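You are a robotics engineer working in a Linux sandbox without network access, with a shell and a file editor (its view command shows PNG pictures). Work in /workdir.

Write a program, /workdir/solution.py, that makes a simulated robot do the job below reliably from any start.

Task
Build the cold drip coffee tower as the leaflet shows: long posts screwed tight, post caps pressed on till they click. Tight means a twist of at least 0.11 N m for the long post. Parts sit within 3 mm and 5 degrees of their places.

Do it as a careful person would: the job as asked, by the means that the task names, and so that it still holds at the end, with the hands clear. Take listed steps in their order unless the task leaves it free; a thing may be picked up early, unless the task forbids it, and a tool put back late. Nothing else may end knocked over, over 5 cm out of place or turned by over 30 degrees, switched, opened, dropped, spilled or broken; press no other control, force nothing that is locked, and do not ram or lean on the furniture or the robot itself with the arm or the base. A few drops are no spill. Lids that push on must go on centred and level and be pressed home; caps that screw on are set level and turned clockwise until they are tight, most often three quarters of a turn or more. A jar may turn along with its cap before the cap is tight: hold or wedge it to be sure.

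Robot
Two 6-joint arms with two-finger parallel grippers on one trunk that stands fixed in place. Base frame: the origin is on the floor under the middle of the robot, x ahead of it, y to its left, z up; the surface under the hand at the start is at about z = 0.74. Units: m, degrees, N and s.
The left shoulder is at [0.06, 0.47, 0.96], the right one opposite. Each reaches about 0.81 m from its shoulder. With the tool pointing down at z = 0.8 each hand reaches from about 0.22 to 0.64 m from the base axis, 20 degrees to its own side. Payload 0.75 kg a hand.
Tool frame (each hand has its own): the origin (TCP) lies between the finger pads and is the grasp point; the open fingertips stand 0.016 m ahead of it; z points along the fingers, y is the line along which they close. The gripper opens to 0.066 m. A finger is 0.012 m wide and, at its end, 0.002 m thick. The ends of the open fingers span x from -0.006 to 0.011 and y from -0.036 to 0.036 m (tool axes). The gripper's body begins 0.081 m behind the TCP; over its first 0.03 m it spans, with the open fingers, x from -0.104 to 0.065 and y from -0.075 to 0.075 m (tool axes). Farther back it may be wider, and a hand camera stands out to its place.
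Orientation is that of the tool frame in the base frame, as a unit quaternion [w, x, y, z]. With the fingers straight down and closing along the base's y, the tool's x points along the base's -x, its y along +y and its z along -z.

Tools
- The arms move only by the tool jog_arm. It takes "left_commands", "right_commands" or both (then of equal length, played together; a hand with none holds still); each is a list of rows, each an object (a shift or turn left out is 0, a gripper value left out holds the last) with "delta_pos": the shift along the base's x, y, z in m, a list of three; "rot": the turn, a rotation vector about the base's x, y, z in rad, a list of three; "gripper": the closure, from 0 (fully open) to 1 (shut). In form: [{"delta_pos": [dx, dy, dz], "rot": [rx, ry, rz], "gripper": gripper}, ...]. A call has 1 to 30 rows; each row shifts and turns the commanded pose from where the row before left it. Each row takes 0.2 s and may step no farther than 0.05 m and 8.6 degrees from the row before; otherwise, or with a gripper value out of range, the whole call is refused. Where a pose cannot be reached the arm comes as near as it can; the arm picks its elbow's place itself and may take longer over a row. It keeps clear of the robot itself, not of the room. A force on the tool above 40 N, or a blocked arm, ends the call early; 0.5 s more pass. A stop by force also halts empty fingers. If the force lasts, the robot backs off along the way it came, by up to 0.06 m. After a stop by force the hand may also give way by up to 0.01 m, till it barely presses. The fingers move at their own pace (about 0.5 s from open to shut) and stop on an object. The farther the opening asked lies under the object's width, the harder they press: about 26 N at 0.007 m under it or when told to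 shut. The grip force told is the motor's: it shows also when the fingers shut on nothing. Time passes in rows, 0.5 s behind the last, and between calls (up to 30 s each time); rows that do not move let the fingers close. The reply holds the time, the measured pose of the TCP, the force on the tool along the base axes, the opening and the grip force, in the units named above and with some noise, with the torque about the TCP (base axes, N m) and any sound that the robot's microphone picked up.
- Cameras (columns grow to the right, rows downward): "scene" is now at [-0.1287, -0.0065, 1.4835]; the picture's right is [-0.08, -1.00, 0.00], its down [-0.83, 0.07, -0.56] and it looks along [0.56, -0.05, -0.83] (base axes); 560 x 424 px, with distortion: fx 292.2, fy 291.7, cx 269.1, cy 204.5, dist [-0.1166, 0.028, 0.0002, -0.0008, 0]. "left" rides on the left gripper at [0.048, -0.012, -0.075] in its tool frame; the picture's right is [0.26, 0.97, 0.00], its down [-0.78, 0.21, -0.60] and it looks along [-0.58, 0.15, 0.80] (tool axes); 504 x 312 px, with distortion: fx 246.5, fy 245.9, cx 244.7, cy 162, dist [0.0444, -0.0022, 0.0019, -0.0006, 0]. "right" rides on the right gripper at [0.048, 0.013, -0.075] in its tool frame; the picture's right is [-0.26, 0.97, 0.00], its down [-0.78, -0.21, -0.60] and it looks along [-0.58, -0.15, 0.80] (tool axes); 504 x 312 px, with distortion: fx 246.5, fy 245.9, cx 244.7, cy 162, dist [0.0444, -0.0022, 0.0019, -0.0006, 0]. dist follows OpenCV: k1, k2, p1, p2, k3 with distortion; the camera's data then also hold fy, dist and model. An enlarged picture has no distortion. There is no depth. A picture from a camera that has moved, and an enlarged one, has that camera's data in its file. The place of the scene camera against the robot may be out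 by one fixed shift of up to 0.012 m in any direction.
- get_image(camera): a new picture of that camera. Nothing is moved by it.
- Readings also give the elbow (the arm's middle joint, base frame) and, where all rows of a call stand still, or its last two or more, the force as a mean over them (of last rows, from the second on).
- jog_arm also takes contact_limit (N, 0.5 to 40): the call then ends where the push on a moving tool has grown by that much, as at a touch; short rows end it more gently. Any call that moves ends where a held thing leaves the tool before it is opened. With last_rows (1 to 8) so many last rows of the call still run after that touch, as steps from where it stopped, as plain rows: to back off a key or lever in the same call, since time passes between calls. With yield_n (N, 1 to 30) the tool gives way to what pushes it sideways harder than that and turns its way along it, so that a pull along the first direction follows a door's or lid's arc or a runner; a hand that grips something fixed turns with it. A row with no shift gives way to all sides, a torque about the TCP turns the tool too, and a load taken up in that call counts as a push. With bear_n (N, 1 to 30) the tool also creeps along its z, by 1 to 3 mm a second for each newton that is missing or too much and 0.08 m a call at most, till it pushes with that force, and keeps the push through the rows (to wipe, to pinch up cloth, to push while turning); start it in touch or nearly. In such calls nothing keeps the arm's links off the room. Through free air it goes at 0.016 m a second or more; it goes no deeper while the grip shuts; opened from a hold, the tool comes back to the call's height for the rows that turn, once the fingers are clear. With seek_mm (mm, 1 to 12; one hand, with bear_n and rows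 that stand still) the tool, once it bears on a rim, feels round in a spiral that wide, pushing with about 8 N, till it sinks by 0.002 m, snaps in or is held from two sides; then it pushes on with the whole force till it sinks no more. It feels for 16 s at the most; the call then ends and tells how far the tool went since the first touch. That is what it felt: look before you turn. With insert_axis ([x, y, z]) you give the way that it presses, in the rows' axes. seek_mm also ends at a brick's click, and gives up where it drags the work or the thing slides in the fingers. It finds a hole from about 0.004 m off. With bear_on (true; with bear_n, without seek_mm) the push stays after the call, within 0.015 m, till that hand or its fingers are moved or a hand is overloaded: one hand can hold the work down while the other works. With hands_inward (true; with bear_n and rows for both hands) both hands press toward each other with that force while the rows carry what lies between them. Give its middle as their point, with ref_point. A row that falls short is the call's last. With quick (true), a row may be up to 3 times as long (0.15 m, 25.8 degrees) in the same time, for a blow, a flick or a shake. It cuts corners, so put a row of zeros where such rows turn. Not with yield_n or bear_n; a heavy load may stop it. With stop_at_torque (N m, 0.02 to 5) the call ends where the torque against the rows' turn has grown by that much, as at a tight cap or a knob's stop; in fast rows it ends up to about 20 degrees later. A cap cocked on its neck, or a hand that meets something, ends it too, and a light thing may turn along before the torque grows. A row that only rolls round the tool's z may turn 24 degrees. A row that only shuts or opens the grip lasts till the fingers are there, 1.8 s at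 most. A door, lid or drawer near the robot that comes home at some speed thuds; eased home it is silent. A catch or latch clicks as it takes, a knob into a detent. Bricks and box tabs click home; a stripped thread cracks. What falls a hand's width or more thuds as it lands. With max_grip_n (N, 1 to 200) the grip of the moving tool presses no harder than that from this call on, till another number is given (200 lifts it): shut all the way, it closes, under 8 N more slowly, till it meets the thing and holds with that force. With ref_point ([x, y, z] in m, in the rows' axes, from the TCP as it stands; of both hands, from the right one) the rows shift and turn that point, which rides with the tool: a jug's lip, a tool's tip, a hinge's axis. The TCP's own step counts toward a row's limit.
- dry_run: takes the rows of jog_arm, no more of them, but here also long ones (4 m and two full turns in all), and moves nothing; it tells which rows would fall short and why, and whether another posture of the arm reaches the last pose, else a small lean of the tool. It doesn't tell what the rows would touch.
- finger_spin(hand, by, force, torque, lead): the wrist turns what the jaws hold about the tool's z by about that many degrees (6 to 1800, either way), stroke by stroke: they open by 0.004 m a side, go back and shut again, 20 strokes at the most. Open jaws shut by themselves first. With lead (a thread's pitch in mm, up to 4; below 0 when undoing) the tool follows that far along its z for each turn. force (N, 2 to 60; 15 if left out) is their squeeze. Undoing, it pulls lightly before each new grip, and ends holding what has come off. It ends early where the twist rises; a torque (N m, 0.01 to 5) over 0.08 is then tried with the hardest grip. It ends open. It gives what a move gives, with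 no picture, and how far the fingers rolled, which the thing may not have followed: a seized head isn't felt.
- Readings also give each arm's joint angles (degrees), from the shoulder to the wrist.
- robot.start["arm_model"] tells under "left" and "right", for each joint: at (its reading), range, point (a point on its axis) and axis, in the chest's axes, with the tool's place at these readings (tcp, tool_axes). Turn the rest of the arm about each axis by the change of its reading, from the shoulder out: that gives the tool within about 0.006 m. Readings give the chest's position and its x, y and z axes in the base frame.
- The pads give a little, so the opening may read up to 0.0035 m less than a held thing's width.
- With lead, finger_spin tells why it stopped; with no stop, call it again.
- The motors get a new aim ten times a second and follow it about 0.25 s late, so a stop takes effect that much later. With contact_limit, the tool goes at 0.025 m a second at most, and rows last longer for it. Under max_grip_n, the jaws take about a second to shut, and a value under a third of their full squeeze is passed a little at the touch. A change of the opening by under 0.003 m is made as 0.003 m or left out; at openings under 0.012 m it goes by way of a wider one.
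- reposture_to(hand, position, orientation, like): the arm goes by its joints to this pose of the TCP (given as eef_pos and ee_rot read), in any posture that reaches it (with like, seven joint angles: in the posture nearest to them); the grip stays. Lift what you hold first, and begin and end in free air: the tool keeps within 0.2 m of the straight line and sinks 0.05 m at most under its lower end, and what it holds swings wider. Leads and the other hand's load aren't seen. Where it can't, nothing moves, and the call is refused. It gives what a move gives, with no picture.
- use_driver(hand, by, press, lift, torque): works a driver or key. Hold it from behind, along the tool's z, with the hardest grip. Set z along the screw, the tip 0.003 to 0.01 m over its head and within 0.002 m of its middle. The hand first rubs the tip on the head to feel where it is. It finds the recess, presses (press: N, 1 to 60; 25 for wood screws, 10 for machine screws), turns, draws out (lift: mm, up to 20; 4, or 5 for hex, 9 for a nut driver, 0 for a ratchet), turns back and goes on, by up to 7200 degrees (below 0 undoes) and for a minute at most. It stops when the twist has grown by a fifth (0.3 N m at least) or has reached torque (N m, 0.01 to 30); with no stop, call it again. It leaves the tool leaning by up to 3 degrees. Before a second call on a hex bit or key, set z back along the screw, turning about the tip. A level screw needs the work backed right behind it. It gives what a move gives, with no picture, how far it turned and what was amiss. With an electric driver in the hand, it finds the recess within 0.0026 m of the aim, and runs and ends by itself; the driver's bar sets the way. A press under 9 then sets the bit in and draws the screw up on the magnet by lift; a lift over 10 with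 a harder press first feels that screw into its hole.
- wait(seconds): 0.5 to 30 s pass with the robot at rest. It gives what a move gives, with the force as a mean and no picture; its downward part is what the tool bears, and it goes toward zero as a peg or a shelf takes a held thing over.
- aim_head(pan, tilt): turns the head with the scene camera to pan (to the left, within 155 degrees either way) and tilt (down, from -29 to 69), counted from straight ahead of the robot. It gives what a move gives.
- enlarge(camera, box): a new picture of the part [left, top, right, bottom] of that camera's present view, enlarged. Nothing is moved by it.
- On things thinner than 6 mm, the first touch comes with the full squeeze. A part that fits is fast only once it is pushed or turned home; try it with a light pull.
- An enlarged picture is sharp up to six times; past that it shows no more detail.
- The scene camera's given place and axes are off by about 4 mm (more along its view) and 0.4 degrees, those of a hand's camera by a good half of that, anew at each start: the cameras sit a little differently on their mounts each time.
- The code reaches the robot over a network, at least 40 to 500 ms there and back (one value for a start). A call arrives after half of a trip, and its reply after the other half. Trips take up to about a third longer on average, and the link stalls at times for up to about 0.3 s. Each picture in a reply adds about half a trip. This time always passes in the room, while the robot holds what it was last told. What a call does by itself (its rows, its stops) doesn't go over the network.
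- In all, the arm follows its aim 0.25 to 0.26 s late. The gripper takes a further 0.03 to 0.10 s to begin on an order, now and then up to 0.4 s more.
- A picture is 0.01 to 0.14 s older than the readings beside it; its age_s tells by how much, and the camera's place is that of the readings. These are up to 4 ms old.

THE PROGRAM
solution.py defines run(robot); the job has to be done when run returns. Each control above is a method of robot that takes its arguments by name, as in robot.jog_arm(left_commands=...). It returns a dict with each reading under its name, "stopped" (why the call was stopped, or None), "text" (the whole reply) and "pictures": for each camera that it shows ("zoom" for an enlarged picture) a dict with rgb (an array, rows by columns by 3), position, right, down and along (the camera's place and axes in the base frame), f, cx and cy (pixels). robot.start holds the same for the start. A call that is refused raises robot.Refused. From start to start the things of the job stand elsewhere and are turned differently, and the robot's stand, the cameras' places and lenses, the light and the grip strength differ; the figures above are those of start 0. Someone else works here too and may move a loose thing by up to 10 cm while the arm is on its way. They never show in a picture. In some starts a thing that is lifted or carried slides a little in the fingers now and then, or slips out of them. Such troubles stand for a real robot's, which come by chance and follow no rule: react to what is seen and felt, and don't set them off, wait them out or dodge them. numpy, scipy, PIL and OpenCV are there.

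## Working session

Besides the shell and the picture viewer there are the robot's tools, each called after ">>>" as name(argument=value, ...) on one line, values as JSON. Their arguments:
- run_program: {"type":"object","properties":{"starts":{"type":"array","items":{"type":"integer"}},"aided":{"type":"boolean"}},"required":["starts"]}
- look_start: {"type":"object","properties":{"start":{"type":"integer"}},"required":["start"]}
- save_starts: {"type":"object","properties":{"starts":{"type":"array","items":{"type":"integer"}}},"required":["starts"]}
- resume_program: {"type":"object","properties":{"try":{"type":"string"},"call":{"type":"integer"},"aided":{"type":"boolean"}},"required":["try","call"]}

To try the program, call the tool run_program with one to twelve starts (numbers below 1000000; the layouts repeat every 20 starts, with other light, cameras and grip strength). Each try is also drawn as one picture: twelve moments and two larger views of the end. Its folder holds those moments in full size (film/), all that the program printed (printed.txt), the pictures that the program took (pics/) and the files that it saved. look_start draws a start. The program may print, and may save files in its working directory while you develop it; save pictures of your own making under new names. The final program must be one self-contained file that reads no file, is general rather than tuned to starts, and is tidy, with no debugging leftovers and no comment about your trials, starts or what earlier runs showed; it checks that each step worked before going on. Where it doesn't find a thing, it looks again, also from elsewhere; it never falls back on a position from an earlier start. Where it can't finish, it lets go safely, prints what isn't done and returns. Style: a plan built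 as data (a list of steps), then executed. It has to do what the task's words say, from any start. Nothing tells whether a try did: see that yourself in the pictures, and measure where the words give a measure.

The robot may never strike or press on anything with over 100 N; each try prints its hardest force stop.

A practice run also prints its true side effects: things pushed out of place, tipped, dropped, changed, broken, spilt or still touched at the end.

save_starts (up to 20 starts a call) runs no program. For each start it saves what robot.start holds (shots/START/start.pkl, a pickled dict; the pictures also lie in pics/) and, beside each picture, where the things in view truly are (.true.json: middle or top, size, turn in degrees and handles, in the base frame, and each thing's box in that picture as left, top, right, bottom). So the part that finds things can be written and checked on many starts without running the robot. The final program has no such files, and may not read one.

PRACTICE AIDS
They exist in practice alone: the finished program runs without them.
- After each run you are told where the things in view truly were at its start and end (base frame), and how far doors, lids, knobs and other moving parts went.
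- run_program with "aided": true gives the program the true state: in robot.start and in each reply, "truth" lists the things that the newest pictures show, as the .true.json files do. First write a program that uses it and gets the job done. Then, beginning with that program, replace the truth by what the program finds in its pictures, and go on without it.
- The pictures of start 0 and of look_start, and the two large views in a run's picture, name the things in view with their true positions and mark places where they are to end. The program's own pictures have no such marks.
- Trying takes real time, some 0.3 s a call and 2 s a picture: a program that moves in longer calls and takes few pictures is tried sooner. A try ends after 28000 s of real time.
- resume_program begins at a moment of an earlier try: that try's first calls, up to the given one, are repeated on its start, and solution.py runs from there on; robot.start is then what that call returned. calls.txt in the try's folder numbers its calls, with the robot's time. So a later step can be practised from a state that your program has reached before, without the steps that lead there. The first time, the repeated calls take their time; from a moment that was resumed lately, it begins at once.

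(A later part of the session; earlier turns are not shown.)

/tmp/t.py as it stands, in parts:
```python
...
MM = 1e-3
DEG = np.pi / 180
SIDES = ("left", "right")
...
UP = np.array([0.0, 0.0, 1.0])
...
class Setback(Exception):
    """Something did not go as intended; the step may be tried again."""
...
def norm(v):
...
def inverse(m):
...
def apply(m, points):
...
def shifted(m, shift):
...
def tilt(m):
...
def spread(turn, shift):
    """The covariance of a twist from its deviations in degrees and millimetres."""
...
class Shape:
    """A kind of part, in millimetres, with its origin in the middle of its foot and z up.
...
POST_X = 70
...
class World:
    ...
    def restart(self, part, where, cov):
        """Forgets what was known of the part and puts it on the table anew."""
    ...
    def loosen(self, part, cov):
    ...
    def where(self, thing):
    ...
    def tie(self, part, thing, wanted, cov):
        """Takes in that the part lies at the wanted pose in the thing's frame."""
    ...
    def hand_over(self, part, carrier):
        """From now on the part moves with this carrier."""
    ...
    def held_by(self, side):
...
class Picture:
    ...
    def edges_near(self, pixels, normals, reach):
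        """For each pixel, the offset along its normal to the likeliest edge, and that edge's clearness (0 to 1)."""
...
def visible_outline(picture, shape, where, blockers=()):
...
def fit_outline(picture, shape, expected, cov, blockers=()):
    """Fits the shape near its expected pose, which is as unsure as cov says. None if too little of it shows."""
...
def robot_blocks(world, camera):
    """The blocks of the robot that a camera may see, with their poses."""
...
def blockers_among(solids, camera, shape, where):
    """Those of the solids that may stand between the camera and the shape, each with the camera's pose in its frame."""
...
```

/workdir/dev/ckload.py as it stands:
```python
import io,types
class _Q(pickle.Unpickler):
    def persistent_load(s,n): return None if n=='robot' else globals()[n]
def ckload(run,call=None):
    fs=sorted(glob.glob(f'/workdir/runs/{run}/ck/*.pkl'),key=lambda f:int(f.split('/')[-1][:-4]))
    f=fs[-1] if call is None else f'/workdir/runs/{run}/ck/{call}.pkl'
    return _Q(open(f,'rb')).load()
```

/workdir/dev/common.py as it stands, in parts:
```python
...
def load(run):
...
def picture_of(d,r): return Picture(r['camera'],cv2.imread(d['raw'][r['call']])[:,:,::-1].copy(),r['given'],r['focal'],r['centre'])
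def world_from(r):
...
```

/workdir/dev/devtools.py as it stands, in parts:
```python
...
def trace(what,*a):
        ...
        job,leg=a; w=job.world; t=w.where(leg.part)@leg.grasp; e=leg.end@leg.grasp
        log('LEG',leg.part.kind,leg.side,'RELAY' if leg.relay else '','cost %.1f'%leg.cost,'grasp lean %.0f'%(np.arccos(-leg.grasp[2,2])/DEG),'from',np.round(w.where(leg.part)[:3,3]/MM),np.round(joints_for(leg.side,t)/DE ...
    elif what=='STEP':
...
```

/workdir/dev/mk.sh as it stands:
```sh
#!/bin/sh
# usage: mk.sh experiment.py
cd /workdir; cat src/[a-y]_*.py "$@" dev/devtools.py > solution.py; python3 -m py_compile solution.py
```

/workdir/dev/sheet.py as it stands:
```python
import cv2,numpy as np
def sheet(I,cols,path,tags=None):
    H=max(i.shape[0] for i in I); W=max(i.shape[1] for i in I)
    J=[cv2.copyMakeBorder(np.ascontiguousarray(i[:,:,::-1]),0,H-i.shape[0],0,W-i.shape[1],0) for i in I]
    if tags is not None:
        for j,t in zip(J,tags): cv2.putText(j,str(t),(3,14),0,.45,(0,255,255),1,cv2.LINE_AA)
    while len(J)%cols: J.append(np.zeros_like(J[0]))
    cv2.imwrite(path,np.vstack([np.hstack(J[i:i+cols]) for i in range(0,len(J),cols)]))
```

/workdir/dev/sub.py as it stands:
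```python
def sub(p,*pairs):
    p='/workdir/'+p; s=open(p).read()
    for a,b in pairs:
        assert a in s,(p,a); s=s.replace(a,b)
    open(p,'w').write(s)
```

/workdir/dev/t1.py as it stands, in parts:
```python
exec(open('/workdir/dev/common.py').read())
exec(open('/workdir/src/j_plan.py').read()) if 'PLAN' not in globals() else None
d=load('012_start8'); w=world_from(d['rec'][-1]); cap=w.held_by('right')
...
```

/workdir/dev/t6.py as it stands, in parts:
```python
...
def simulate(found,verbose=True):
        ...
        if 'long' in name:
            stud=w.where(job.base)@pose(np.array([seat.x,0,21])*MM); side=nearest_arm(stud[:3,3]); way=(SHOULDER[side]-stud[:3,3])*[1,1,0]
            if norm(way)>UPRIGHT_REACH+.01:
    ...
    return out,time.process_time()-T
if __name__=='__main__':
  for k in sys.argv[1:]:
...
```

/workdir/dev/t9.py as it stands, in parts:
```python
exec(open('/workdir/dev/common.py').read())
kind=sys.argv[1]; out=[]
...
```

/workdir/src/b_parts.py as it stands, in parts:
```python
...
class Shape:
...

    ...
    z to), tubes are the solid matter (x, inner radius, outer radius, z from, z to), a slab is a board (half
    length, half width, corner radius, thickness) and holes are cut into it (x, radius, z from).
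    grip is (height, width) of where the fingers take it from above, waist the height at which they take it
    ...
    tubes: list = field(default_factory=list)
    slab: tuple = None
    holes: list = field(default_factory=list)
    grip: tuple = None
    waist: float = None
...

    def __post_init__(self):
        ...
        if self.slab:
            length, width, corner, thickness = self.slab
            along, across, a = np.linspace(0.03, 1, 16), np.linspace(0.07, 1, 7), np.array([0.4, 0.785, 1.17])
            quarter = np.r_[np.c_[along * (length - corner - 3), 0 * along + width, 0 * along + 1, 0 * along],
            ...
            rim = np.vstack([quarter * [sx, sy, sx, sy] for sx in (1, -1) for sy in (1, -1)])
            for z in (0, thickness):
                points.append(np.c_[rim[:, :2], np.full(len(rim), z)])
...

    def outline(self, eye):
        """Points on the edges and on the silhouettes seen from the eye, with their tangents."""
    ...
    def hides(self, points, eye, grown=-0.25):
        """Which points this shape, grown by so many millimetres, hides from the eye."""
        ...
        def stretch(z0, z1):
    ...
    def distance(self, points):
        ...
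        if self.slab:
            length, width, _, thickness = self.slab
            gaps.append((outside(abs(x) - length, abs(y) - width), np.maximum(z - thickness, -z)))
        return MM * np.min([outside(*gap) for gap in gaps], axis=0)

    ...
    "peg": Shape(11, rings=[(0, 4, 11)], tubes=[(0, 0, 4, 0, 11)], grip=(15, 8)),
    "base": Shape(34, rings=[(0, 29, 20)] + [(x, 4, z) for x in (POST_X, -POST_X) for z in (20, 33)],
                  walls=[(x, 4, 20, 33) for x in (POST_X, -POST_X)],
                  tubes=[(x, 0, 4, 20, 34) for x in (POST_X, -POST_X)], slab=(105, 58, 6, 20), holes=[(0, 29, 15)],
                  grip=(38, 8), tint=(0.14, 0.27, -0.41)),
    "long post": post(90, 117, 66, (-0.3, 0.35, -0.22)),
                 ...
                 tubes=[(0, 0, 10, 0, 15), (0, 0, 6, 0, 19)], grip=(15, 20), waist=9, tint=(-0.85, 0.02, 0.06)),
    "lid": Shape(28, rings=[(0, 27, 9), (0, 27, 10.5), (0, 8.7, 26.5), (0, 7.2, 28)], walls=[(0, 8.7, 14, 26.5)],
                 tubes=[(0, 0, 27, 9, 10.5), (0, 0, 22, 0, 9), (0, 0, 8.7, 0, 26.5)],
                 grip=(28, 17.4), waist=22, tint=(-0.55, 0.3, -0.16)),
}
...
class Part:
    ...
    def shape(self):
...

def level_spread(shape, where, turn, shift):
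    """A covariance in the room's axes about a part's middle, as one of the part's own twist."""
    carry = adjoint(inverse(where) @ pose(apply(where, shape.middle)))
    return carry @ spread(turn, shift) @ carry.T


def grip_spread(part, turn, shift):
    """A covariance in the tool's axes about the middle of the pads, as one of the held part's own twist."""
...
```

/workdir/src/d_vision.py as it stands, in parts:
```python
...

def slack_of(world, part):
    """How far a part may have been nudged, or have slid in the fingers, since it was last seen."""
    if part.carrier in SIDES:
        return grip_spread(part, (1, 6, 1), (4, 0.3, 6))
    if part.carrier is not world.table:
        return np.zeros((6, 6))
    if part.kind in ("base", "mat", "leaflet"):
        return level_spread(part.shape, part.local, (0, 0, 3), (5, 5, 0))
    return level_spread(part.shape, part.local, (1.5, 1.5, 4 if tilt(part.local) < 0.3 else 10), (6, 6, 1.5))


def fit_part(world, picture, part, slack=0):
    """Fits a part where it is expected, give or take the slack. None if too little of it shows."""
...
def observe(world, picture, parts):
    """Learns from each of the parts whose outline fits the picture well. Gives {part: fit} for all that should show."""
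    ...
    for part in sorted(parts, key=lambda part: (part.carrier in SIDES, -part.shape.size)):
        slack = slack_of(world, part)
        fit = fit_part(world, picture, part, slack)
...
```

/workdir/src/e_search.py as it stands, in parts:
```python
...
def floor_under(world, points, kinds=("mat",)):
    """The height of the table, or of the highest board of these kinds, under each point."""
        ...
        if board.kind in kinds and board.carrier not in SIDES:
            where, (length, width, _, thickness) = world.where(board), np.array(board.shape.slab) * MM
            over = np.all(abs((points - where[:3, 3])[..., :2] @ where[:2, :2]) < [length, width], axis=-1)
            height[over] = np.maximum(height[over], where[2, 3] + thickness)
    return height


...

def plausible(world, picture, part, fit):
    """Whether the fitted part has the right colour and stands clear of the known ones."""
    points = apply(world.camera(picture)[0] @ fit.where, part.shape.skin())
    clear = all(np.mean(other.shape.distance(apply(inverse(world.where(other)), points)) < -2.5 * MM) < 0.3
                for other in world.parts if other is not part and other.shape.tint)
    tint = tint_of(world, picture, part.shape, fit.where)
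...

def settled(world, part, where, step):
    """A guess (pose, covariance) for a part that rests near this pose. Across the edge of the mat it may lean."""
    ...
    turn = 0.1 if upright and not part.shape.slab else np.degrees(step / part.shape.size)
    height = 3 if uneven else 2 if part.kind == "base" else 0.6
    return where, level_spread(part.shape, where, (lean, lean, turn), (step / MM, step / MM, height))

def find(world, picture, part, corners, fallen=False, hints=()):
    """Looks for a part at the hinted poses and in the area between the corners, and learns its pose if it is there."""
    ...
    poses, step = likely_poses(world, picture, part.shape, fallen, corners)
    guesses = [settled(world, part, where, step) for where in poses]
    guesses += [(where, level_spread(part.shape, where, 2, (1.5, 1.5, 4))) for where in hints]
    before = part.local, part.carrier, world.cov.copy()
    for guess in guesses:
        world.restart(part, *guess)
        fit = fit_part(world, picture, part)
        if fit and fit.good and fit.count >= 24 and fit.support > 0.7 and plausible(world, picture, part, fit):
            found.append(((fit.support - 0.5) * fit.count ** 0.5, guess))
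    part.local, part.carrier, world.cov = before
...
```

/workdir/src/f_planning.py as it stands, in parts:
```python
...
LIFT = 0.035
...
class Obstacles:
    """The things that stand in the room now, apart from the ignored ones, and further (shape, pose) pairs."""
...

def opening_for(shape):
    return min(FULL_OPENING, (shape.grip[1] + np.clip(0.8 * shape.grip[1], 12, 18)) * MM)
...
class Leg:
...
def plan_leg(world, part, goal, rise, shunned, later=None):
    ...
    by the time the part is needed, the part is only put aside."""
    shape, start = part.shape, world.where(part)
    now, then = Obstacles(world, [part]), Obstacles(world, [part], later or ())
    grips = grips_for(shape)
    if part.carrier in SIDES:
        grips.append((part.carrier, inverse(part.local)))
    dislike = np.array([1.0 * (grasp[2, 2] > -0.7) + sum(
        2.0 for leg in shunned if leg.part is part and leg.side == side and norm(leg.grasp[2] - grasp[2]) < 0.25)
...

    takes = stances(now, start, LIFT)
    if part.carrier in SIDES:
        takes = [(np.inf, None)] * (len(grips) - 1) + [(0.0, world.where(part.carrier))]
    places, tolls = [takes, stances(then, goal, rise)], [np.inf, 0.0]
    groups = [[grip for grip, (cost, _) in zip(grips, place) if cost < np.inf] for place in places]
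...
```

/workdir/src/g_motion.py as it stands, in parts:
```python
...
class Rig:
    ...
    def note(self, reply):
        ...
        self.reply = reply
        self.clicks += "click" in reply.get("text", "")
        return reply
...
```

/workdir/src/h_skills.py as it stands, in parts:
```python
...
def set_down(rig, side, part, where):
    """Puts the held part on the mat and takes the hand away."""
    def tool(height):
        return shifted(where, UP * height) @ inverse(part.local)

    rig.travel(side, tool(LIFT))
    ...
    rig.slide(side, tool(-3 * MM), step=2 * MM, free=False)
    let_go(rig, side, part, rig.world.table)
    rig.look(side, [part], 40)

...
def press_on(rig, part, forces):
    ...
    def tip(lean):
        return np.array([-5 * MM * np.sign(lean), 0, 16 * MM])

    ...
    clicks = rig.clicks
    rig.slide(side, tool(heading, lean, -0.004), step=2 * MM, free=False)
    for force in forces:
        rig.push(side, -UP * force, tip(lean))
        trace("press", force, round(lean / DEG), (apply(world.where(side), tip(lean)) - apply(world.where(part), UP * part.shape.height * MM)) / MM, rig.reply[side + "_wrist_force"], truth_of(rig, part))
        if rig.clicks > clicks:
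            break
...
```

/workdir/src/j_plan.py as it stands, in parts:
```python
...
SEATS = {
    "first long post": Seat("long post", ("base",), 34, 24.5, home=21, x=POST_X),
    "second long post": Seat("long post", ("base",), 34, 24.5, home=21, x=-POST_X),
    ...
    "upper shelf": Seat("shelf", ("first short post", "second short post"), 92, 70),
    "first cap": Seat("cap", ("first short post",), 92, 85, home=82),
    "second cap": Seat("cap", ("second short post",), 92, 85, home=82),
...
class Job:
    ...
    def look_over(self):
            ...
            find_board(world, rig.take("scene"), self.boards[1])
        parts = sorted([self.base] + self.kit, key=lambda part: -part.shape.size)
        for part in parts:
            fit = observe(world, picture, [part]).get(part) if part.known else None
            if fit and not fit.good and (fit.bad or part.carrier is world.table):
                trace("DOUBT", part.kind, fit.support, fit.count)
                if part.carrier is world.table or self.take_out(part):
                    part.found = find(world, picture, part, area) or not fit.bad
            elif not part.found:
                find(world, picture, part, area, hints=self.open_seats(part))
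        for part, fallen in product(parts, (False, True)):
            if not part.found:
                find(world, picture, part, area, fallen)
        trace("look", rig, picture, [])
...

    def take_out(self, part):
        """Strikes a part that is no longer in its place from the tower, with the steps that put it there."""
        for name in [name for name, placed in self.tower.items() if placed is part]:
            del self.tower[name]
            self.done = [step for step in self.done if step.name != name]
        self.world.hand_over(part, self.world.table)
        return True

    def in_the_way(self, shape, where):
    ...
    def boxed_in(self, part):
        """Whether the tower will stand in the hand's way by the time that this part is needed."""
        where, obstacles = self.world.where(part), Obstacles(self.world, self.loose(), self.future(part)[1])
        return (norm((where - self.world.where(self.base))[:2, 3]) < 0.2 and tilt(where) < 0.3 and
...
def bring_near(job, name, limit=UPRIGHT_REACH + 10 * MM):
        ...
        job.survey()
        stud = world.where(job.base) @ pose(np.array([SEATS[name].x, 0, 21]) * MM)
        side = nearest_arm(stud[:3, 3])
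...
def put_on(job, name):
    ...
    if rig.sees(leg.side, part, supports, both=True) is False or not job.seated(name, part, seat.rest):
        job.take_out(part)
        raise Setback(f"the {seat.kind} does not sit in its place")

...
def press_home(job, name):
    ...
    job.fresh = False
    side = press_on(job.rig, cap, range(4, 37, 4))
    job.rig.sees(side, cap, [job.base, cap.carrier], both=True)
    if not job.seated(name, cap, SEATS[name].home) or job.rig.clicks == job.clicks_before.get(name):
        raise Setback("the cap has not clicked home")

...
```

View /workdir/pics/a.png

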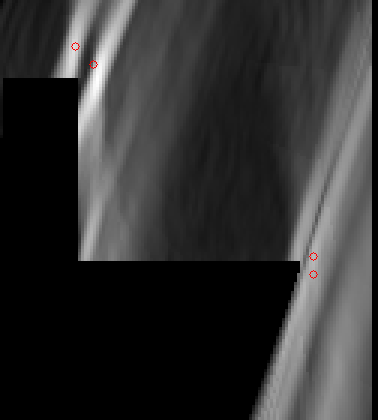

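```bash
cd /workdir; cat > dev/profile.py <<'EOF'
exec(open('/workdir/dev/common.py').read())
import dataclasses
def trace(*a): pass
def gather(kind,runs,minscale=1.6,limit=60,minc=60):
    out=[]
    for run in runs:
        d=load(run)
        for r in d['rec']:
            if r['call'] not in d['raw'] or r['camera']=='scene' and r['focal']==1400: continue
            for i,W,s,c,g in r['fits']:
                if i>=0 and r['parts'][i][0]==kind and c>minc and s>.6 and r['focal']/W[2,3]*MM>minscale: out.append((r['focal']/W[2,3],r,W,d))
    out.sort(key=lambda x:-x[0])
    return [(picture_of(d,r),W,r) for _,r,W,d in out[:limit]]
def adjust(S,data,fixed,iters=6):
    rings=np.array(S.rings,float)
    for it in range(iters):
        S=dataclasses.replace(S,rings=[tuple(r) for r in rings],walls=[])
        H=np.eye(2*len(rings))/1.0**2; g=np.zeros(2*len(rings)); sup=[]; per=np.zeros((len(rings),2))
        for k in fixed: H[k,k]=1e8
        for n,(pic,W,r) in enumerate(data):
            bl=blockers_among(robot_blocks(world_from(r),r['camera']),r['cam'],S,r['cam']@W)
            f=fit_outline(pic,S,W,spread(1.5,1.0),bl)
            if not f: continue
            data[n]=(pic,f.where,r); sup.append(f.support)
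            o=visible_outline(pic,S,f.where,bl); sc=np.median(norm(o.slope[:,3:]))*MM
            off,cl=pic.edges_near(o.pixels,o.normals,max(2,sc*(1.2 if it<3 else .7)))
            rad=np.hypot(o.points[:,0]-0,o.points[:,1])/MM
            idx=np.argmin(abs(rad[:,None]-rings[:,1])+abs(o.points[:,2:]/MM-rings[:,2]),axis=1)
            J=np.zeros((len(off),2*len(rings))); u=o.points*[1,1,0]/(rad[:,None]*MM)
            J[np.arange(len(off)),2*idx]=(o.slope[:,3:]*u).sum(1)*MM; J[np.arange(len(off)),2*idx+1]=o.slope[:,5]*MM
            wt=cl/(1+(off/(.4*sc))**2)/(.3*sc)**2
            for k in range(len(rings)): per[k]+=[(cl*(abs(off)<max(.9,.3*sc)))[idx==k].sum(),(idx==k).sum()]
            A=o.slope; P=np.linalg.inv(A.T@(A*wt[:,None])+np.linalg.inv(spread(2,2))); M=np.diag(wt)-(A*wt[:,None])@P@(A*wt[:,None]).T
            H+=J.T@M@J; g+=J.T@M@off
        rings[:,1:]+=np.linalg.solve(H,g).reshape(-1,2)*1.3
        print(it,len(sup),'support %.3f'%np.mean(sup),[tuple(np.round(r[1:],2).tolist()) for r in rings],np.round(per[:,0]/(per[:,1]+1e-9),2),flush=True)
if __name__=='__main__':
    data=gather('lid',['014_start%d'%k for k in (0,2,3,5,7,8)])
    S=Shape(28,rings=[(0,27,6),(0,27,10),(0,25.5,11.3),(0,7.6,11.3),(0,9,25.7),(0,7,28)],tubes=[(0,0,27,6,10),(0,0,25.5,6,11),(0,0,22,0,9),(0,0,7.5,0,27.5),(0,0,8.8,22,25.7)])
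    adjust(S,data,[2,11])
EOF
timeout 500 python3 dev/profile.py
```

```text
0 2 support 0.836 [(26.92, 6.59), (27.0, 10.6), (25.88, 11.63), (8.06, 11.55), (9.05, 25.69), (6.98, 28.0)] [0.62 0.85 0.84 0.61 0.95 0.93]
1 2 support 0.864 [(26.91, 6.72), (27.0, 10.53), (25.92, 11.91), (8.22, 11.97), (9.03, 25.77), (6.94, 28.0)] [0.71 0.87 0.84 0.82 0.95 0.93]
2 2 support 0.867 [(26.93, 6.86), (27.0, 10.58), (25.94, 12.05), (8.24, 12.11), (9.02, 25.79), (6.92, 28.0)] [0.71 0.87 0.86 0.83 0.95 0.93]
3 2 support 0.860 [(26.9, 6.82), (27.0, 10.66), (25.92, 12.06), (8.29, 12.42), (9.03, 25.82), (6.92, 28.0)] [0.71 0.87 0.85 0.84 0.95 0.93]
4 2 support 0.866 [(26.91, 6.83), (27.0, 10.66), (25.95, 12.16), (8.32, 12.48), (9.03, 25.83), (6.92, 28.0)] [0.71 0.87 0.86 0.82 0.95 0.93]
5 2 support 0.866 [(26.89, 6.88), (27.0, 10.71), (25.93, 12.13), (8.32, 12.57), (9.03, 25.82), (6.93, 28.0)] [0.71 0.87 0.85 0.82 0.95 0.93]
```

```bash
cd /workdir; cat > dev/t10.py <<'EOF'
__name__='x'
exec(open('/workdir/dev/profile.py').read())
data=gather('base',['014_start%d'%k for k in (2,3,5,8)],minscale=1.3,limit=400,minc=120)
data=[d for d in data if d[2]['camera']!='scene'][:14]+[d for d in data if d[2]['camera']=='scene' and d[2]['call']<150][:10]; print(len(data))
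def mk(T,well,top,corner=6,L=105,Wd=58,R=29):
    return Shape(34, rings=[(0, R, T)] + [(x, 4, z) for x in (POST_X, -POST_X) for z in (T, top)],walls=[(x, 4, T, top) for x in (POST_X, -POST_X)],
                  tubes=[(x, 0, 4, T, top+1) for x in (POST_X, -POST_X)], slab=(L, Wd, corner, T), holes=[(0, R, well)])
for args in ((20,15,33),(20,15,31),(22,17,33),(22,17,34),(21,16,33),(18,13,30),(22,17,33,6,105,58,28.5),(22,17,33,6,105,58,29.5),(22,17,33,4),(22,17,33,8)):
    S=mk(*args); res=[]
    for pic,W,r in data:
        w=world_from(r); solids=robot_blocks(w,r['camera'])+[(p.shape,w.where(p)) for p in w.parts if p.kind not in('mat','peg','base')]
        W2=W@pose([0,0,(20-args[0])*MM]); bl=blockers_among(solids,r['cam'],S,r['cam']@W2)
        f=fit_outline(pic,S,W2,spread(.5,1.0),bl)
        o=visible_outline(pic,S,f.where,bl); sc=np.median(norm(o.slope[:,3:]))*MM; off,cl=pic.edges_near(o.pixels,o.normals,2.5*sc)
        res.append((f.support,np.mean(cl*np.exp(-.5*(off/sc/.25)**2))))
    res=np.array(res); print(args,res[:14].mean(0).round(3).tolist(),res[14:].mean(0).round(3).tolist(),flush=True)
EOF
timeout 500 python3 dev/t10.py
```

```text
24
(20, 15, 33) [0.892, 0.689] [0.919, 0.691]
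(20, 15, 31) [0.905, 0.705] [0.934, 0.699]
(22, 17, 33) [0.902, 0.698] [0.85, 0.623]
(22, 17, 34) [0.894, 0.684] [0.845, 0.63]
(21, 16, 33) [0.886, 0.686] [0.897, 0.625]
(18, 13, 30) [0.904, 0.708] [0.969, 0.746]
(22, 17, 33, 6, 105, 58, 28.5) [0.857, 0.59] [0.801, 0.574]
(22, 17, 33, 6, 105, 58, 29.5) [0.869, 0.589] [0.848, 0.571]
(22, 17, 33, 4) [0.884, 0.672] [0.843, 0.608]
(22, 17, 33, 8) [0.895, 0.687] [0.851, 0.625]
```

```bash
cd /workdir; sed -i 's/^for args in .*/for args in ((19,14,30),(18,13,29),(18,13,30),(17,12,28),(16,11,27),(16,11,28),(15,10,26),(14,9,25),(18,13,29,4),(18,13,29,8),(18,13,29,6,104.5,57.5),(18,13,29,6,105.5,58.5),(18,15,29),(18,11,29)):/' dev/t10.py; timeout 500 python3 dev/t10.py; python3 - <<'EOF'
import sys; sys.argv=['x']
__name__='x'
exec(open('/workdir/dev/profile.py').read())
d=load('014_start3'); I=[]
for r in d['rec']:
    for i,W,s,c,g in r['fits']:
        if i>=0 and r['parts'][i][0]=='base' and c>130 and r['camera']!='scene' and r['call'] in d['raw'] and abs(W[2,2])<.75: I.append((abs(W[2,2]),r['call']))
print(sorted(I)[:8])
EOF
```

```text
24
(19, 14, 30) [0.906, 0.727] [0.962, 0.829]
(18, 13, 29) [0.908, 0.718] [0.964, 0.75]
(18, 13, 30) [0.904, 0.708] [0.969, 0.746]
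(17, 12, 28) [0.898, 0.691] [0.838, 0.684]
(16, 11, 27) [0.887, 0.658] [0.841, 0.642]
(16, 11, 28) [0.886, 0.647] [0.84, 0.614]
(15, 10, 26) [0.858, 0.658] [0.861, 0.639]
(14, 9, 25) [0.852, 0.655] [0.851, 0.635]
(18, 13, 29, 4) [0.885, 0.684] [0.914, 0.691]
(18, 13, 29, 8) [0.903, 0.707] [0.945, 0.717]
(18, 13, 29, 6, 104.5, 57.5) [0.895, 0.639] [0.885, 0.58]
(18, 13, 29, 6, 105.5, 58.5) [0.902, 0.692] [0.958, 0.687]
(18, 15, 29) [0.908, 0.718] [0.964, 0.75]
(18, 11, 29) [0.908, 0.718] [0.964, 0.75]
[(np.float64(0.3707869474785705), 31), (np.float64(0.41431362797317783), 17), (np.float64(0.6548028928570505), 29), (np.float64(0.6989092109255645), 38)]
```

```bash
cd /workdir; python3 - <<'EOF'
exec(open('/workdir/dev/sub.py').read())
sub('src/b_parts.py',
('''length, half width, corner radius, thickness) and holes are cut into it (x, radius, z from).''','''length, half width, corner radius, top) that may stand on feet, and holes are cut into it (x, radius, z from).'''),
('''    slab: tuple = None
''','''    slab: tuple = None
    feet: float = 0
'''),
('''            length, width, corner, thickness = self.slab
            along,''','''            length, width, corner, top = self.slab
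            along,'''),
('for z in (0, thickness):','for z in (self.feet, top):'),
('''            length, width, corner, thickness = self.slab
            t0, t1 = stretch(0, thickness)''','''            length, width, corner, top = self.slab
            t0, t1 = stretch(self.feet, top)'''),
('length, width, _, thickness = self.slab','length, width, _, top = self.slab'),
('np.maximum(z - thickness, -z)','np.maximum(z - top, -z)'),
('''rings=[(0, 29, 20)] + [(x, 4, z) for x in (POST_X, -POST_X) for z in (20, 33)],
                  walls=[(x, 4, 20, 33) for x in (POST_X, -POST_X)],
                  tubes=[(x, 0, 4, 20, 34) for x in (POST_X, -POST_X)], slab=(105, 58, 6, 20), holes=[(0, 29, 15)],
                  grip=(38, 8),''','''rings=[(0, 29, 22)] + [(x, 4, z) for x in (POST_X, -POST_X) for z in (22, 33)],
                  walls=[(x, 4, 22, 33) for x in (POST_X, -POST_X)],
                  tubes=[(x, 0, 4, 22, 34) for x in (POST_X, -POST_X)], slab=(105, 58, 6, 22), feet=3,
                  holes=[(0, 29, 17)], grip=(38, 8),'''),
('''    "lid": Shape(28, rings=[(0, 27, 9), (0, 27, 10.5), (0, 8.7, 26.5), (0, 7.2, 28)], walls=[(0, 8.7, 14, 26.5)],
                 tubes=[(0, 0, 27, 9, 10.5), (0, 0, 22, 0, 9), (0, 0, 8.7, 0, 26.5)],
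                 grip=(28, 17.4), waist=22,''','''    "lid": Shape(28, rings=[(0, 27, 7), (0, 27, 11), (0, 26, 12), (0, 8, 12), (0, 9, 26), (0, 7, 28)],
                 walls=[(0, 8.6, 18, 23)],
                 tubes=[(0, 0, 27, 7, 11), (0, 0, 22, 0, 12), (0, 0, 8, 0, 27), (0, 0, 9, 23, 26)],
                 grip=(29, 18), waist=22,'''),
('''.known)



def level''','''.known)


def level'''))
sub('src/d_vision.py',
('''def slack_of(world, part):
    """How far a part may have been nudged, or have slid in the fingers, since it was last seen."""
    if part.carrier in SIDES:
        return grip_spread(part, (1, 6, 1), (4, 0.3, 6))
    if part.carrier is not world.table:
        return np.zeros((6, 6))
    if part.kind in ("base", "mat", "leaflet"):
        return level_spread(part.shape, part.local, (0, 0, 3), (5, 5, 0))
    return level_spread(part.shape, part.local, (1.5, 1.5, 4 if tilt(part.local) < 0.3 else 10), (6, 6, 1.5))
''','''def slack_of(world, camera, part):
    """How far a part may have been nudged, or have slid in the fingers of the camera's hand, since it was seen."""
    if part.carrier == camera:
        return grip_spread(part, (1, 6, 1), (4, 0.3, 6))
    if part.carrier is not world.table:
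        return np.zeros((6, 6))
    if tilt(part.local) < 2 * DEG or part.kind == "leaflet":
        return level_spread(part.shape, part.local, (0, 0, 3), (5, 5, 0))
    return level_spread(part.shape, part.local, (1.5, 1.5, 4 if tilt(part.local) < 0.3 else 10), (6, 6, 1))
'''),
('slack = slack_of(world, part)','slack = slack_of(world, picture.camera, part)'))
sub('src/e_search.py',
('(length, width, _, thickness)','(length, width, _, top)'),('where[2, 3] + thickness','where[2, 3] + top'),
('''    height = 3 if uneven else 2 if part.kind == "base" else 0.6
    return where, level_spread(part.shape, where, (lean, lean, turn), (step / MM, step / MM, height))''',
'''    return where, level_spread(part.shape, where, (lean, lean, turn), (step / MM, step / MM, 3 if uneven else 0.6))'''),
('''    guesses = [settled(world, part, where, step) for where in poses]
    guesses += [(where, level_spread(part.shape, where, 2, (1.5, 1.5, 4))) for where in hints]
    before = part.local, part.carrier, world.cov.copy()
    for guess in guesses:
        world.restart(part, *guess)
        fit = fit_part(world, picture, part)
        if fit and fit.good and fit.count >= 24 and fit.support > 0.7 and plausible(world, picture, part, fit):
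''','''    guesses = [(settled(world, part, where, step), 0.5) for where in poses]
    guesses += [((where, level_spread(part.shape, where, 2, (1.5, 1.5, 4))), 0.2) for where in hints]
    before = part.local, part.carrier, world.cov.copy()
    for guess, least_share in guesses:
        world.restart(part, *guess)
        fit = fit_part(world, picture, part)
        if fit and fit.good and plausible(world, picture, part, fit, least_share):
'''),
('''def plausible(world, picture, part, fit):
    """Whether the fitted part has the right colour and stands clear of the known ones."""
''','''def plausible(world, picture, part, fit, least_share):
    """Whether enough of the fitted part shows, and it has the right colour and stands clear of the known ones."""
    eye = inverse(fit.where)[:3, 3]
    whole = np.sum(~part.shape.hides(part.shape.outline(eye)[0], eye))
    if fit.support < 0.72 or fit.count < max(24, least_share * whole):
        return False
'''),
('for other in world.parts if other is not part and other.shape.tint)','for other in world.parts if other is not part and other.kind not in ("mat", "peg"))'))
sub('src/f_planning.py',
('''    shape, start = part.shape, world.where(part)
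''','''    shape, start = part.shape, world.where(part)
    skin = apply(start, shape.skin())
    start = shifted(start, UP * max((floor_under(world, skin) - skin[:, 2]).max(), 0))
'''),
('''    if part.carrier in SIDES:
        grips.append((part.carrier, inverse(part.local)))
''',''),
('''    takes = stances(now, start, LIFT)
    if part.carrier in SIDES:
        takes = [(np.inf, None)] * (len(grips) - 1) + [(0.0, world.where(part.carrier))]
''','''    def as_held(side, grasp):
        tools = start @ turns_of(shape) @ grasp
        misfit = norm((tools - world.where(side))[:, :3, :3].reshape(-1, 9))
        return (0.0 if side == part.carrier and misfit.min() < 0.33 else np.inf), tools[misfit.argmin()]

    takes = [as_held(*grip) for grip in grips] if part.carrier in SIDES else stances(now, start, LIFT)
'''))
sub('src/g_motion.py',('self.clicks += "click" in reply.get("text", "")','self.clicks += any(sound in str(reply.get("heard")) for sound in ("snap", "click"))'))
sub('src/h_skills.py',
('''    let_go(rig, side, part, rig.world.table)
''','''    let_go(rig, side, part, world.table)
    world.tie(part, None, where, level_spread(part.shape, where, (0.5, 0.5, 90), (90, 90, 0.7)))
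'''),
('''    """Puts the held part on the mat and takes the hand away."""
''','''    """Puts the held part on the mat and takes the hand away."""
    world = rig.world

'''),
('return np.array([-5 * MM * np.sign(lean), 0, 16 * MM])','return np.array([6 * MM * np.sign(lean), 0, 16 * MM])'),
('''    for force in forces:
        rig.push(side, -UP * force, tip(lean))
''','''    off = np.zeros(3)
    for force in forces:
        stopped = rig.push(side, -UP * force - off * [1, 1, 0] / MM, tip(lean), rows=3)
        off = apply(world.where(side), tip(lean)) - apply(tool(heading, lean, 0), tip(lean))
'''),
('if rig.clicks > clicks:','if stopped or rig.clicks > clicks or norm(off[:2]) > 3.5 * MM:'),
('tool(heading, lean, -0.004)','tool(heading, lean, -0.002)'))
sub('src/j_plan.py',
('34, 24.5, home=21','34, 25.5, home=22'),('21, 16)','22, 17)'),('92, 85, home=82','92, 84, home=82'),('72, 63)','72, 65)'),
('[SEATS[name].x, 0, 21]','[SEATS[name].x, 0, SEATS[name].home]'),
('''        parts = sorted([self.base] + self.kit, key=lambda part: -part.shape.size)
        for part in parts:
            fit = observe(world, picture, [part]).get(part) if part.known else None
            if fit and not fit.good and (fit.bad or part.carrier is world.table):
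                trace("DOUBT", part.kind, fit.support, fit.count)
                if part.carrier is world.table or self.take_out(part):
                    part.found = find(world, picture, part, area) or not fit.bad
            elif not part.found:
                find(world, picture, part, area, hints=self.open_seats(part))
''','''        parts = sorted([self.base] + self.kit, key=lambda part: -part.shape.size)
        for part in parts:
            fit = observe(world, picture, [part]).get(part) if part.known else None
            if fit and not fit.good and part.carrier is world.table:
                trace("DOUBT", part.kind, fit.support, fit.count)
                part.found = find(world, picture, part, area) or not fit.bad
            elif not part.found:
                find(world, picture, part, area, hints=self.open_seats(part))
        for name in reversed(list(self.tower)[1:]):
            self.check_place(picture, name)
'''),
('''    def take_out(self, part):
        """Strikes a part that is no longer in its place from the tower, with the steps that put it there."""
        for name in [name for name, placed in self.tower.items() if placed is part]:
            del self.tower[name]
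            self.done = [step for step in self.done if step.name != name]
        self.world.hand_over(part, self.world.table)
        return True
''','''    def check_place(self, picture, name):
        """Strikes a part from the tower, with the steps that put it there, if the picture shows that it is gone."""
        world, part = self.world, self.tower[name]
        for slack in (0, spread(3, 2.5)):
            world.loosen(part, slack)
            fit = observe(world, picture, [part]).get(part)
            if fit is None or not fit.bad:
                return
            trace("DOUBT", name, fit.support, fit.count)
        if not any(name in SEATS[other].onto for other in list(self.tower)[1:]):
            del self.tower[name]
            self.done = [step for step in self.done if step.name != name]
            part.found = False
'''),
('''        for part, fallen in product(parts, (False, True)):
            if not part.found:
                find(world, picture, part, area, fallen)''','''        for part, fallen in product(parts, (False, True)):
            if not part.found:
                find(world, picture, part, area, fallen, self.open_seats(part))'''),
('        job.take_out(part)\n','        job.world.hand_over(part, job.world.table)\n'),
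('''    side = press_on(job.rig, cap, range(4, 37, 4))
    job.rig.sees(side, cap, [job.base, cap.carrier], both=True)
    if not job.seated(name, cap, SEATS[name].home) or job.rig.clicks == job.clicks_before.get(name):
        raise Setback("the cap has not clicked home")''','''    if job.rig.clicks == job.clicks_before.get(name, job.rig.clicks):
        side = press_on(job.rig, cap, (4, 7, 10, 13, 16, 18, 20, 22, 24, 26))
        job.rig.sees(side, cap, [job.base, cap.carrier], both=True)
    if job.rig.clicks == job.clicks_before[name] or not job.seated(name, cap, SEATS[name].home):
        raise Setback("the cap has not clicked home")'''),
('job.clicks_before.get(name, job.rig.clicks)','job.clicks_before.setdefault(name, job.rig.clicks)'))
EOF
sed -i 's/\[seat.x,0,21\]/[seat.x,0,22]/' dev/t6.py
(python3 dev/t4.py 0 1 2 3 4 v & python3 dev/t4.py 5 6 7 8 9 v; wait) 2>&1 | grep -o "^mat.*s \[\|BAD [^|]*\|LOST [^|]*\|base [^|]*\|lid [^|]*" | tr '\n' ' ' | sed 's/ mat /\nmat /g' | cut -c1-200; python3 dev/t8.py | grep -v "inf'\]"; grep -h "STEP put on: first cap" runs/014_start[03578]/log.txt | head -20 | tr '\n' ' '
```

```text
mat 0.59 leaflet 0.67 5 18s [ base 1,1,1 t0/0 s0.97/275  lid -0,-0,0 t0/0 s0.92/196 
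mat 0.26 leaflet 0.64 0 22s [ base -1,-0,1 t0/0 s0.96/260  lid -2,-1,1 t0/0 s0.84/196 
mat 0.23 leaflet 0.3 6 15s [ base -4,5,1 t0/0 s0.92/276  lid -4,4,0 t0/0 s0.85/197 
mat 0.52 leaflet 0.19 1 15s [ base -8,6,1 t0/0 s0.94/260  lid -9,6,0 t0/0 s0.85/196 
mat 0.43 leaflet 0.63 7 15s [ base -0,1,1 t0/0 s0.95/254  lid -1,0,0 t0/0 s0.89/198 
mat 0.72 leaflet 0.7 2 24s [ base -1,-1,0 t0/0 s0.96/253  lid 0,-1,-0 t0/0 s0.91/198 
mat 0.52 leaflet 0.58 8 16s [ base -1,-1,0 t0/0 s0.95/260  lid -2,-2,0 t0/0 s0.88/196 
mat 0.3 leaflet 0.24 3 16s [ base -1,1,1 t0/0 s0.92/254  lid -0,-0,1 t0/0 s0.86/197 
mat 0.41 leaflet 0.58 9 16s [ base -2,-1,1 t0/0 s0.95/261  lid -0,-1,0 t0/0 s0.86/195 
mat 0.62 leaflet 0.62 4 15s [ base -0,-1,1 t0/0 s0.97/261  lid 3,-2,1 t0/0 s0.89/197  
014_start2 [0.46 0.01 0.94] [('mat', [0.424, 0.012, 0.742]), ('leaflet', [0.683, -0.047, 0.873]), ('shelf', [0.499, -0.333, 0.748]), ('cap', [0.38, 0.255, 0.75]), ('cap', [0.378, -0.162, 0.747]), ('water cup', [0.343, -0.064, 0.749]), ('lid', [0.443, -0.163, 0.748]), ('peg', [0.515, 0.248, 0.751]), ('peg', [0.516, 0.188, 0.75]), ('peg', [0.525, -0.213, 0.748]), ('peg', [0.523, -0.153, 0.749])]
014_start5 [0.42 0.04 0.96] [('mat', [0.412, -0.026, 0.743]), ('leaflet', [0.661, -0.044, 0.875]), ('cap', [0.452, -0.228, 0.748]), ('cap', [0.282, -0.086, 0.744]), ('water cup', [0.295, -0.166, 0.751]), ('lid', [0.344, -0.28, 0.752]), ('peg', [0.514, 0.201, 0.75]), ('peg', [0.513, 0.141, 0.75]), ('peg', [0.502, -0.201, 0.751]), ('peg', [0.502, -0.261, 0.751])]
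[571 1020] STEP put on: first cap cpu 79 [579 1031] STEP put on: first cap cpu 77 [587 870] STEP put on: first cap cpu 86 [599 884] STEP put on: first cap cpu 90 [610 893] STEP put on: first cap cpu 94 [621 901] STEP put on: first cap cpu 97 [632 910] STEP put on: first cap cpu 101 [643 918] STEP put on: first cap cpu 104 [705 886] STEP put on: first cap cpu 99 [737 924] STEP put on: first cap cpu 104 [739 928] STEP put on: first cap cpu 106 [741 933] STEP put on: first cap cpu 109 [743 937] STEP put on: first cap cpu 112 [745 941] STEP put on: first cap cpu 114 [528 688] STEP put on: first cap cpu 76 
```

```bash
cd /workdir; cat > dev/t8.py <<'EOF'
__name__='x'
exec(open('/workdir/dev/t6.py').read()); exec(open('/workdir/dev/ckload.py').read())
for run,name in (('014_start2','upper shelf'),('014_start5','first cap')):
    job=ckload(run); leg=job.next_leg(name); print(run,leg.part.kind,leg.side,leg.cost,leg.relay)
job=ckload('014_start7'); leg=job.leg_aside(job.world.held_by('right')); print(leg.cost,leg.end)
EOF
python3 dev/t8.py; sed -i 's/np.arccos(-leg.grasp\[2,2\])/np.arccos(np.clip(-leg.grasp[2,2],-1,1))/' dev/devtools.py; (python3 dev/t6.py 0 2 & python3 dev/t6.py 7 4; wait) | cut -c1-600; sh dev/mk.sh dev/x0.py
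```

```text
014_start2 cap right 9.254997318331323 True
014_start5 cap left 4.120371134126581 False
8.769911609425309 [[ 0.5   0.87 -0.    0.58]
 [-0.87  0.5  -0.   -0.44]
 [ 0.   -0.    1.    0.75]
 [ 0.    0.    0.    1.  ]]
0 15s RELAY cap r c10.9 l30 [ 0.52 -0.02]>[ 0.29 -0.07]t0|longpo l c0.0 l0 |longpo l c1.1 l30 |carafe l c1.2 l10 |shelf r c1.1 l10 |filter l c1.6 l20 |stemfi l c4.7 l20 |shortp r c1.3 l30 |shortp r c0.1 l0 |shelf l c2.1 l30 |cap l c3.8 l10 |cap r c4.1 l20 |waterc r c1.1 l20 |lid r c2.8 l30 
7 16s DRAG 48 lean 20|longpo l c1.5 l30 |RELAY longpo l c5.9 l30 [0.59 0.08]>[0.38 0.02]t0|longpo r c0.1 l10 |carafe r c0.0 l0 |shelf r c0.1 l0 |RELAY filter l c7.1 l10 [0.52 0.16]>[0.4  0.02]t0|filter r c1.0 l10 |stemfi r c6.2 l40 |shortp r c0.2 l10 |shortp r c0.0 l0 |RELAY shelf l c23.6 l30 [0.58 0.3 ]>[0.46 0.01]t0|shelf r c5.4 l30 |cap r c4.1 l20 |cap r c4.3 l20 |waterc r c0.2 l10 |lid r c1.1 l10 
4 11s DRAG 19 lean 20|longpo l c0.1 l10 |longpo l c1.9 l40 |carafe r c1.3 l10 |shelf r c1.5 l20 |filter l c2.1 l20 |stemfi r c4.2 l20 |shortp r c1.2 l30 |shortp r c0.1 l10 |shelf l c3.5 l30 |cap l c5.0 l30 |cap r c3.8 l10 |waterc l c1.2 l40 |lid r c2.7 l30 
2 15s longpo l c0.0 l0 |longpo l c1.0 l30 |carafe l c1.1 l10 |shelf l c1.8 l20 |filter l c1.4 l20 |RELAY stemfi l c23.1 l110 [0.58 0.35]>[0.46 0.36]t99|RELAY stemfi l c15.4 l75 [0.46 0.36]>[0.51 0.36]t0|stemfi l c4.3 l20 |shortp r c2.4 l40 |shortp r c0.3 l20 |shelf r c3.5 l40 |cap l c3.8 l10 |cap r c4.4 l20 |waterc l c0.7 l30 |lid r c3.0 l40 
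```

```bash
cd /workdir; python3 - <<'EOF'
exec(open('/workdir/dev/sub.py').read())
sub('src/f_planning.py',
('''    shape, start = part.shape, world.where(part)
    skin = apply(start, shape.skin())
    start = shifted(start, UP * max((floor_under(world, skin) - skin[:, 2]).max(), 0))
''','''    shape, start = part.shape, above_floor(world, part)
'''),
('''def opening_for(shape):''','''def above_floor(world, part):
    """The part's pose, raised where the estimate has it sunk into the floor."""
    where = world.where(part)
    skin = apply(where, part.shape.skin())
    return shifted(where, UP * max((floor_under(world, skin) - skin[:, 2]).max(), 0))


def opening_for(shape):'''))
sub('src/j_plan.py',('where, obstacles = self.world.where(part), Obstacles(','where, obstacles = above_floor(self.world, part), Obstacles('))
EOF
python3 dev/t8.py | head -2; sh dev/mk.sh dev/x0.py
```

```text
014_start2 shelf right 3.3667786549257896 False
014_start5 cap left 4.120371134126581 False
```

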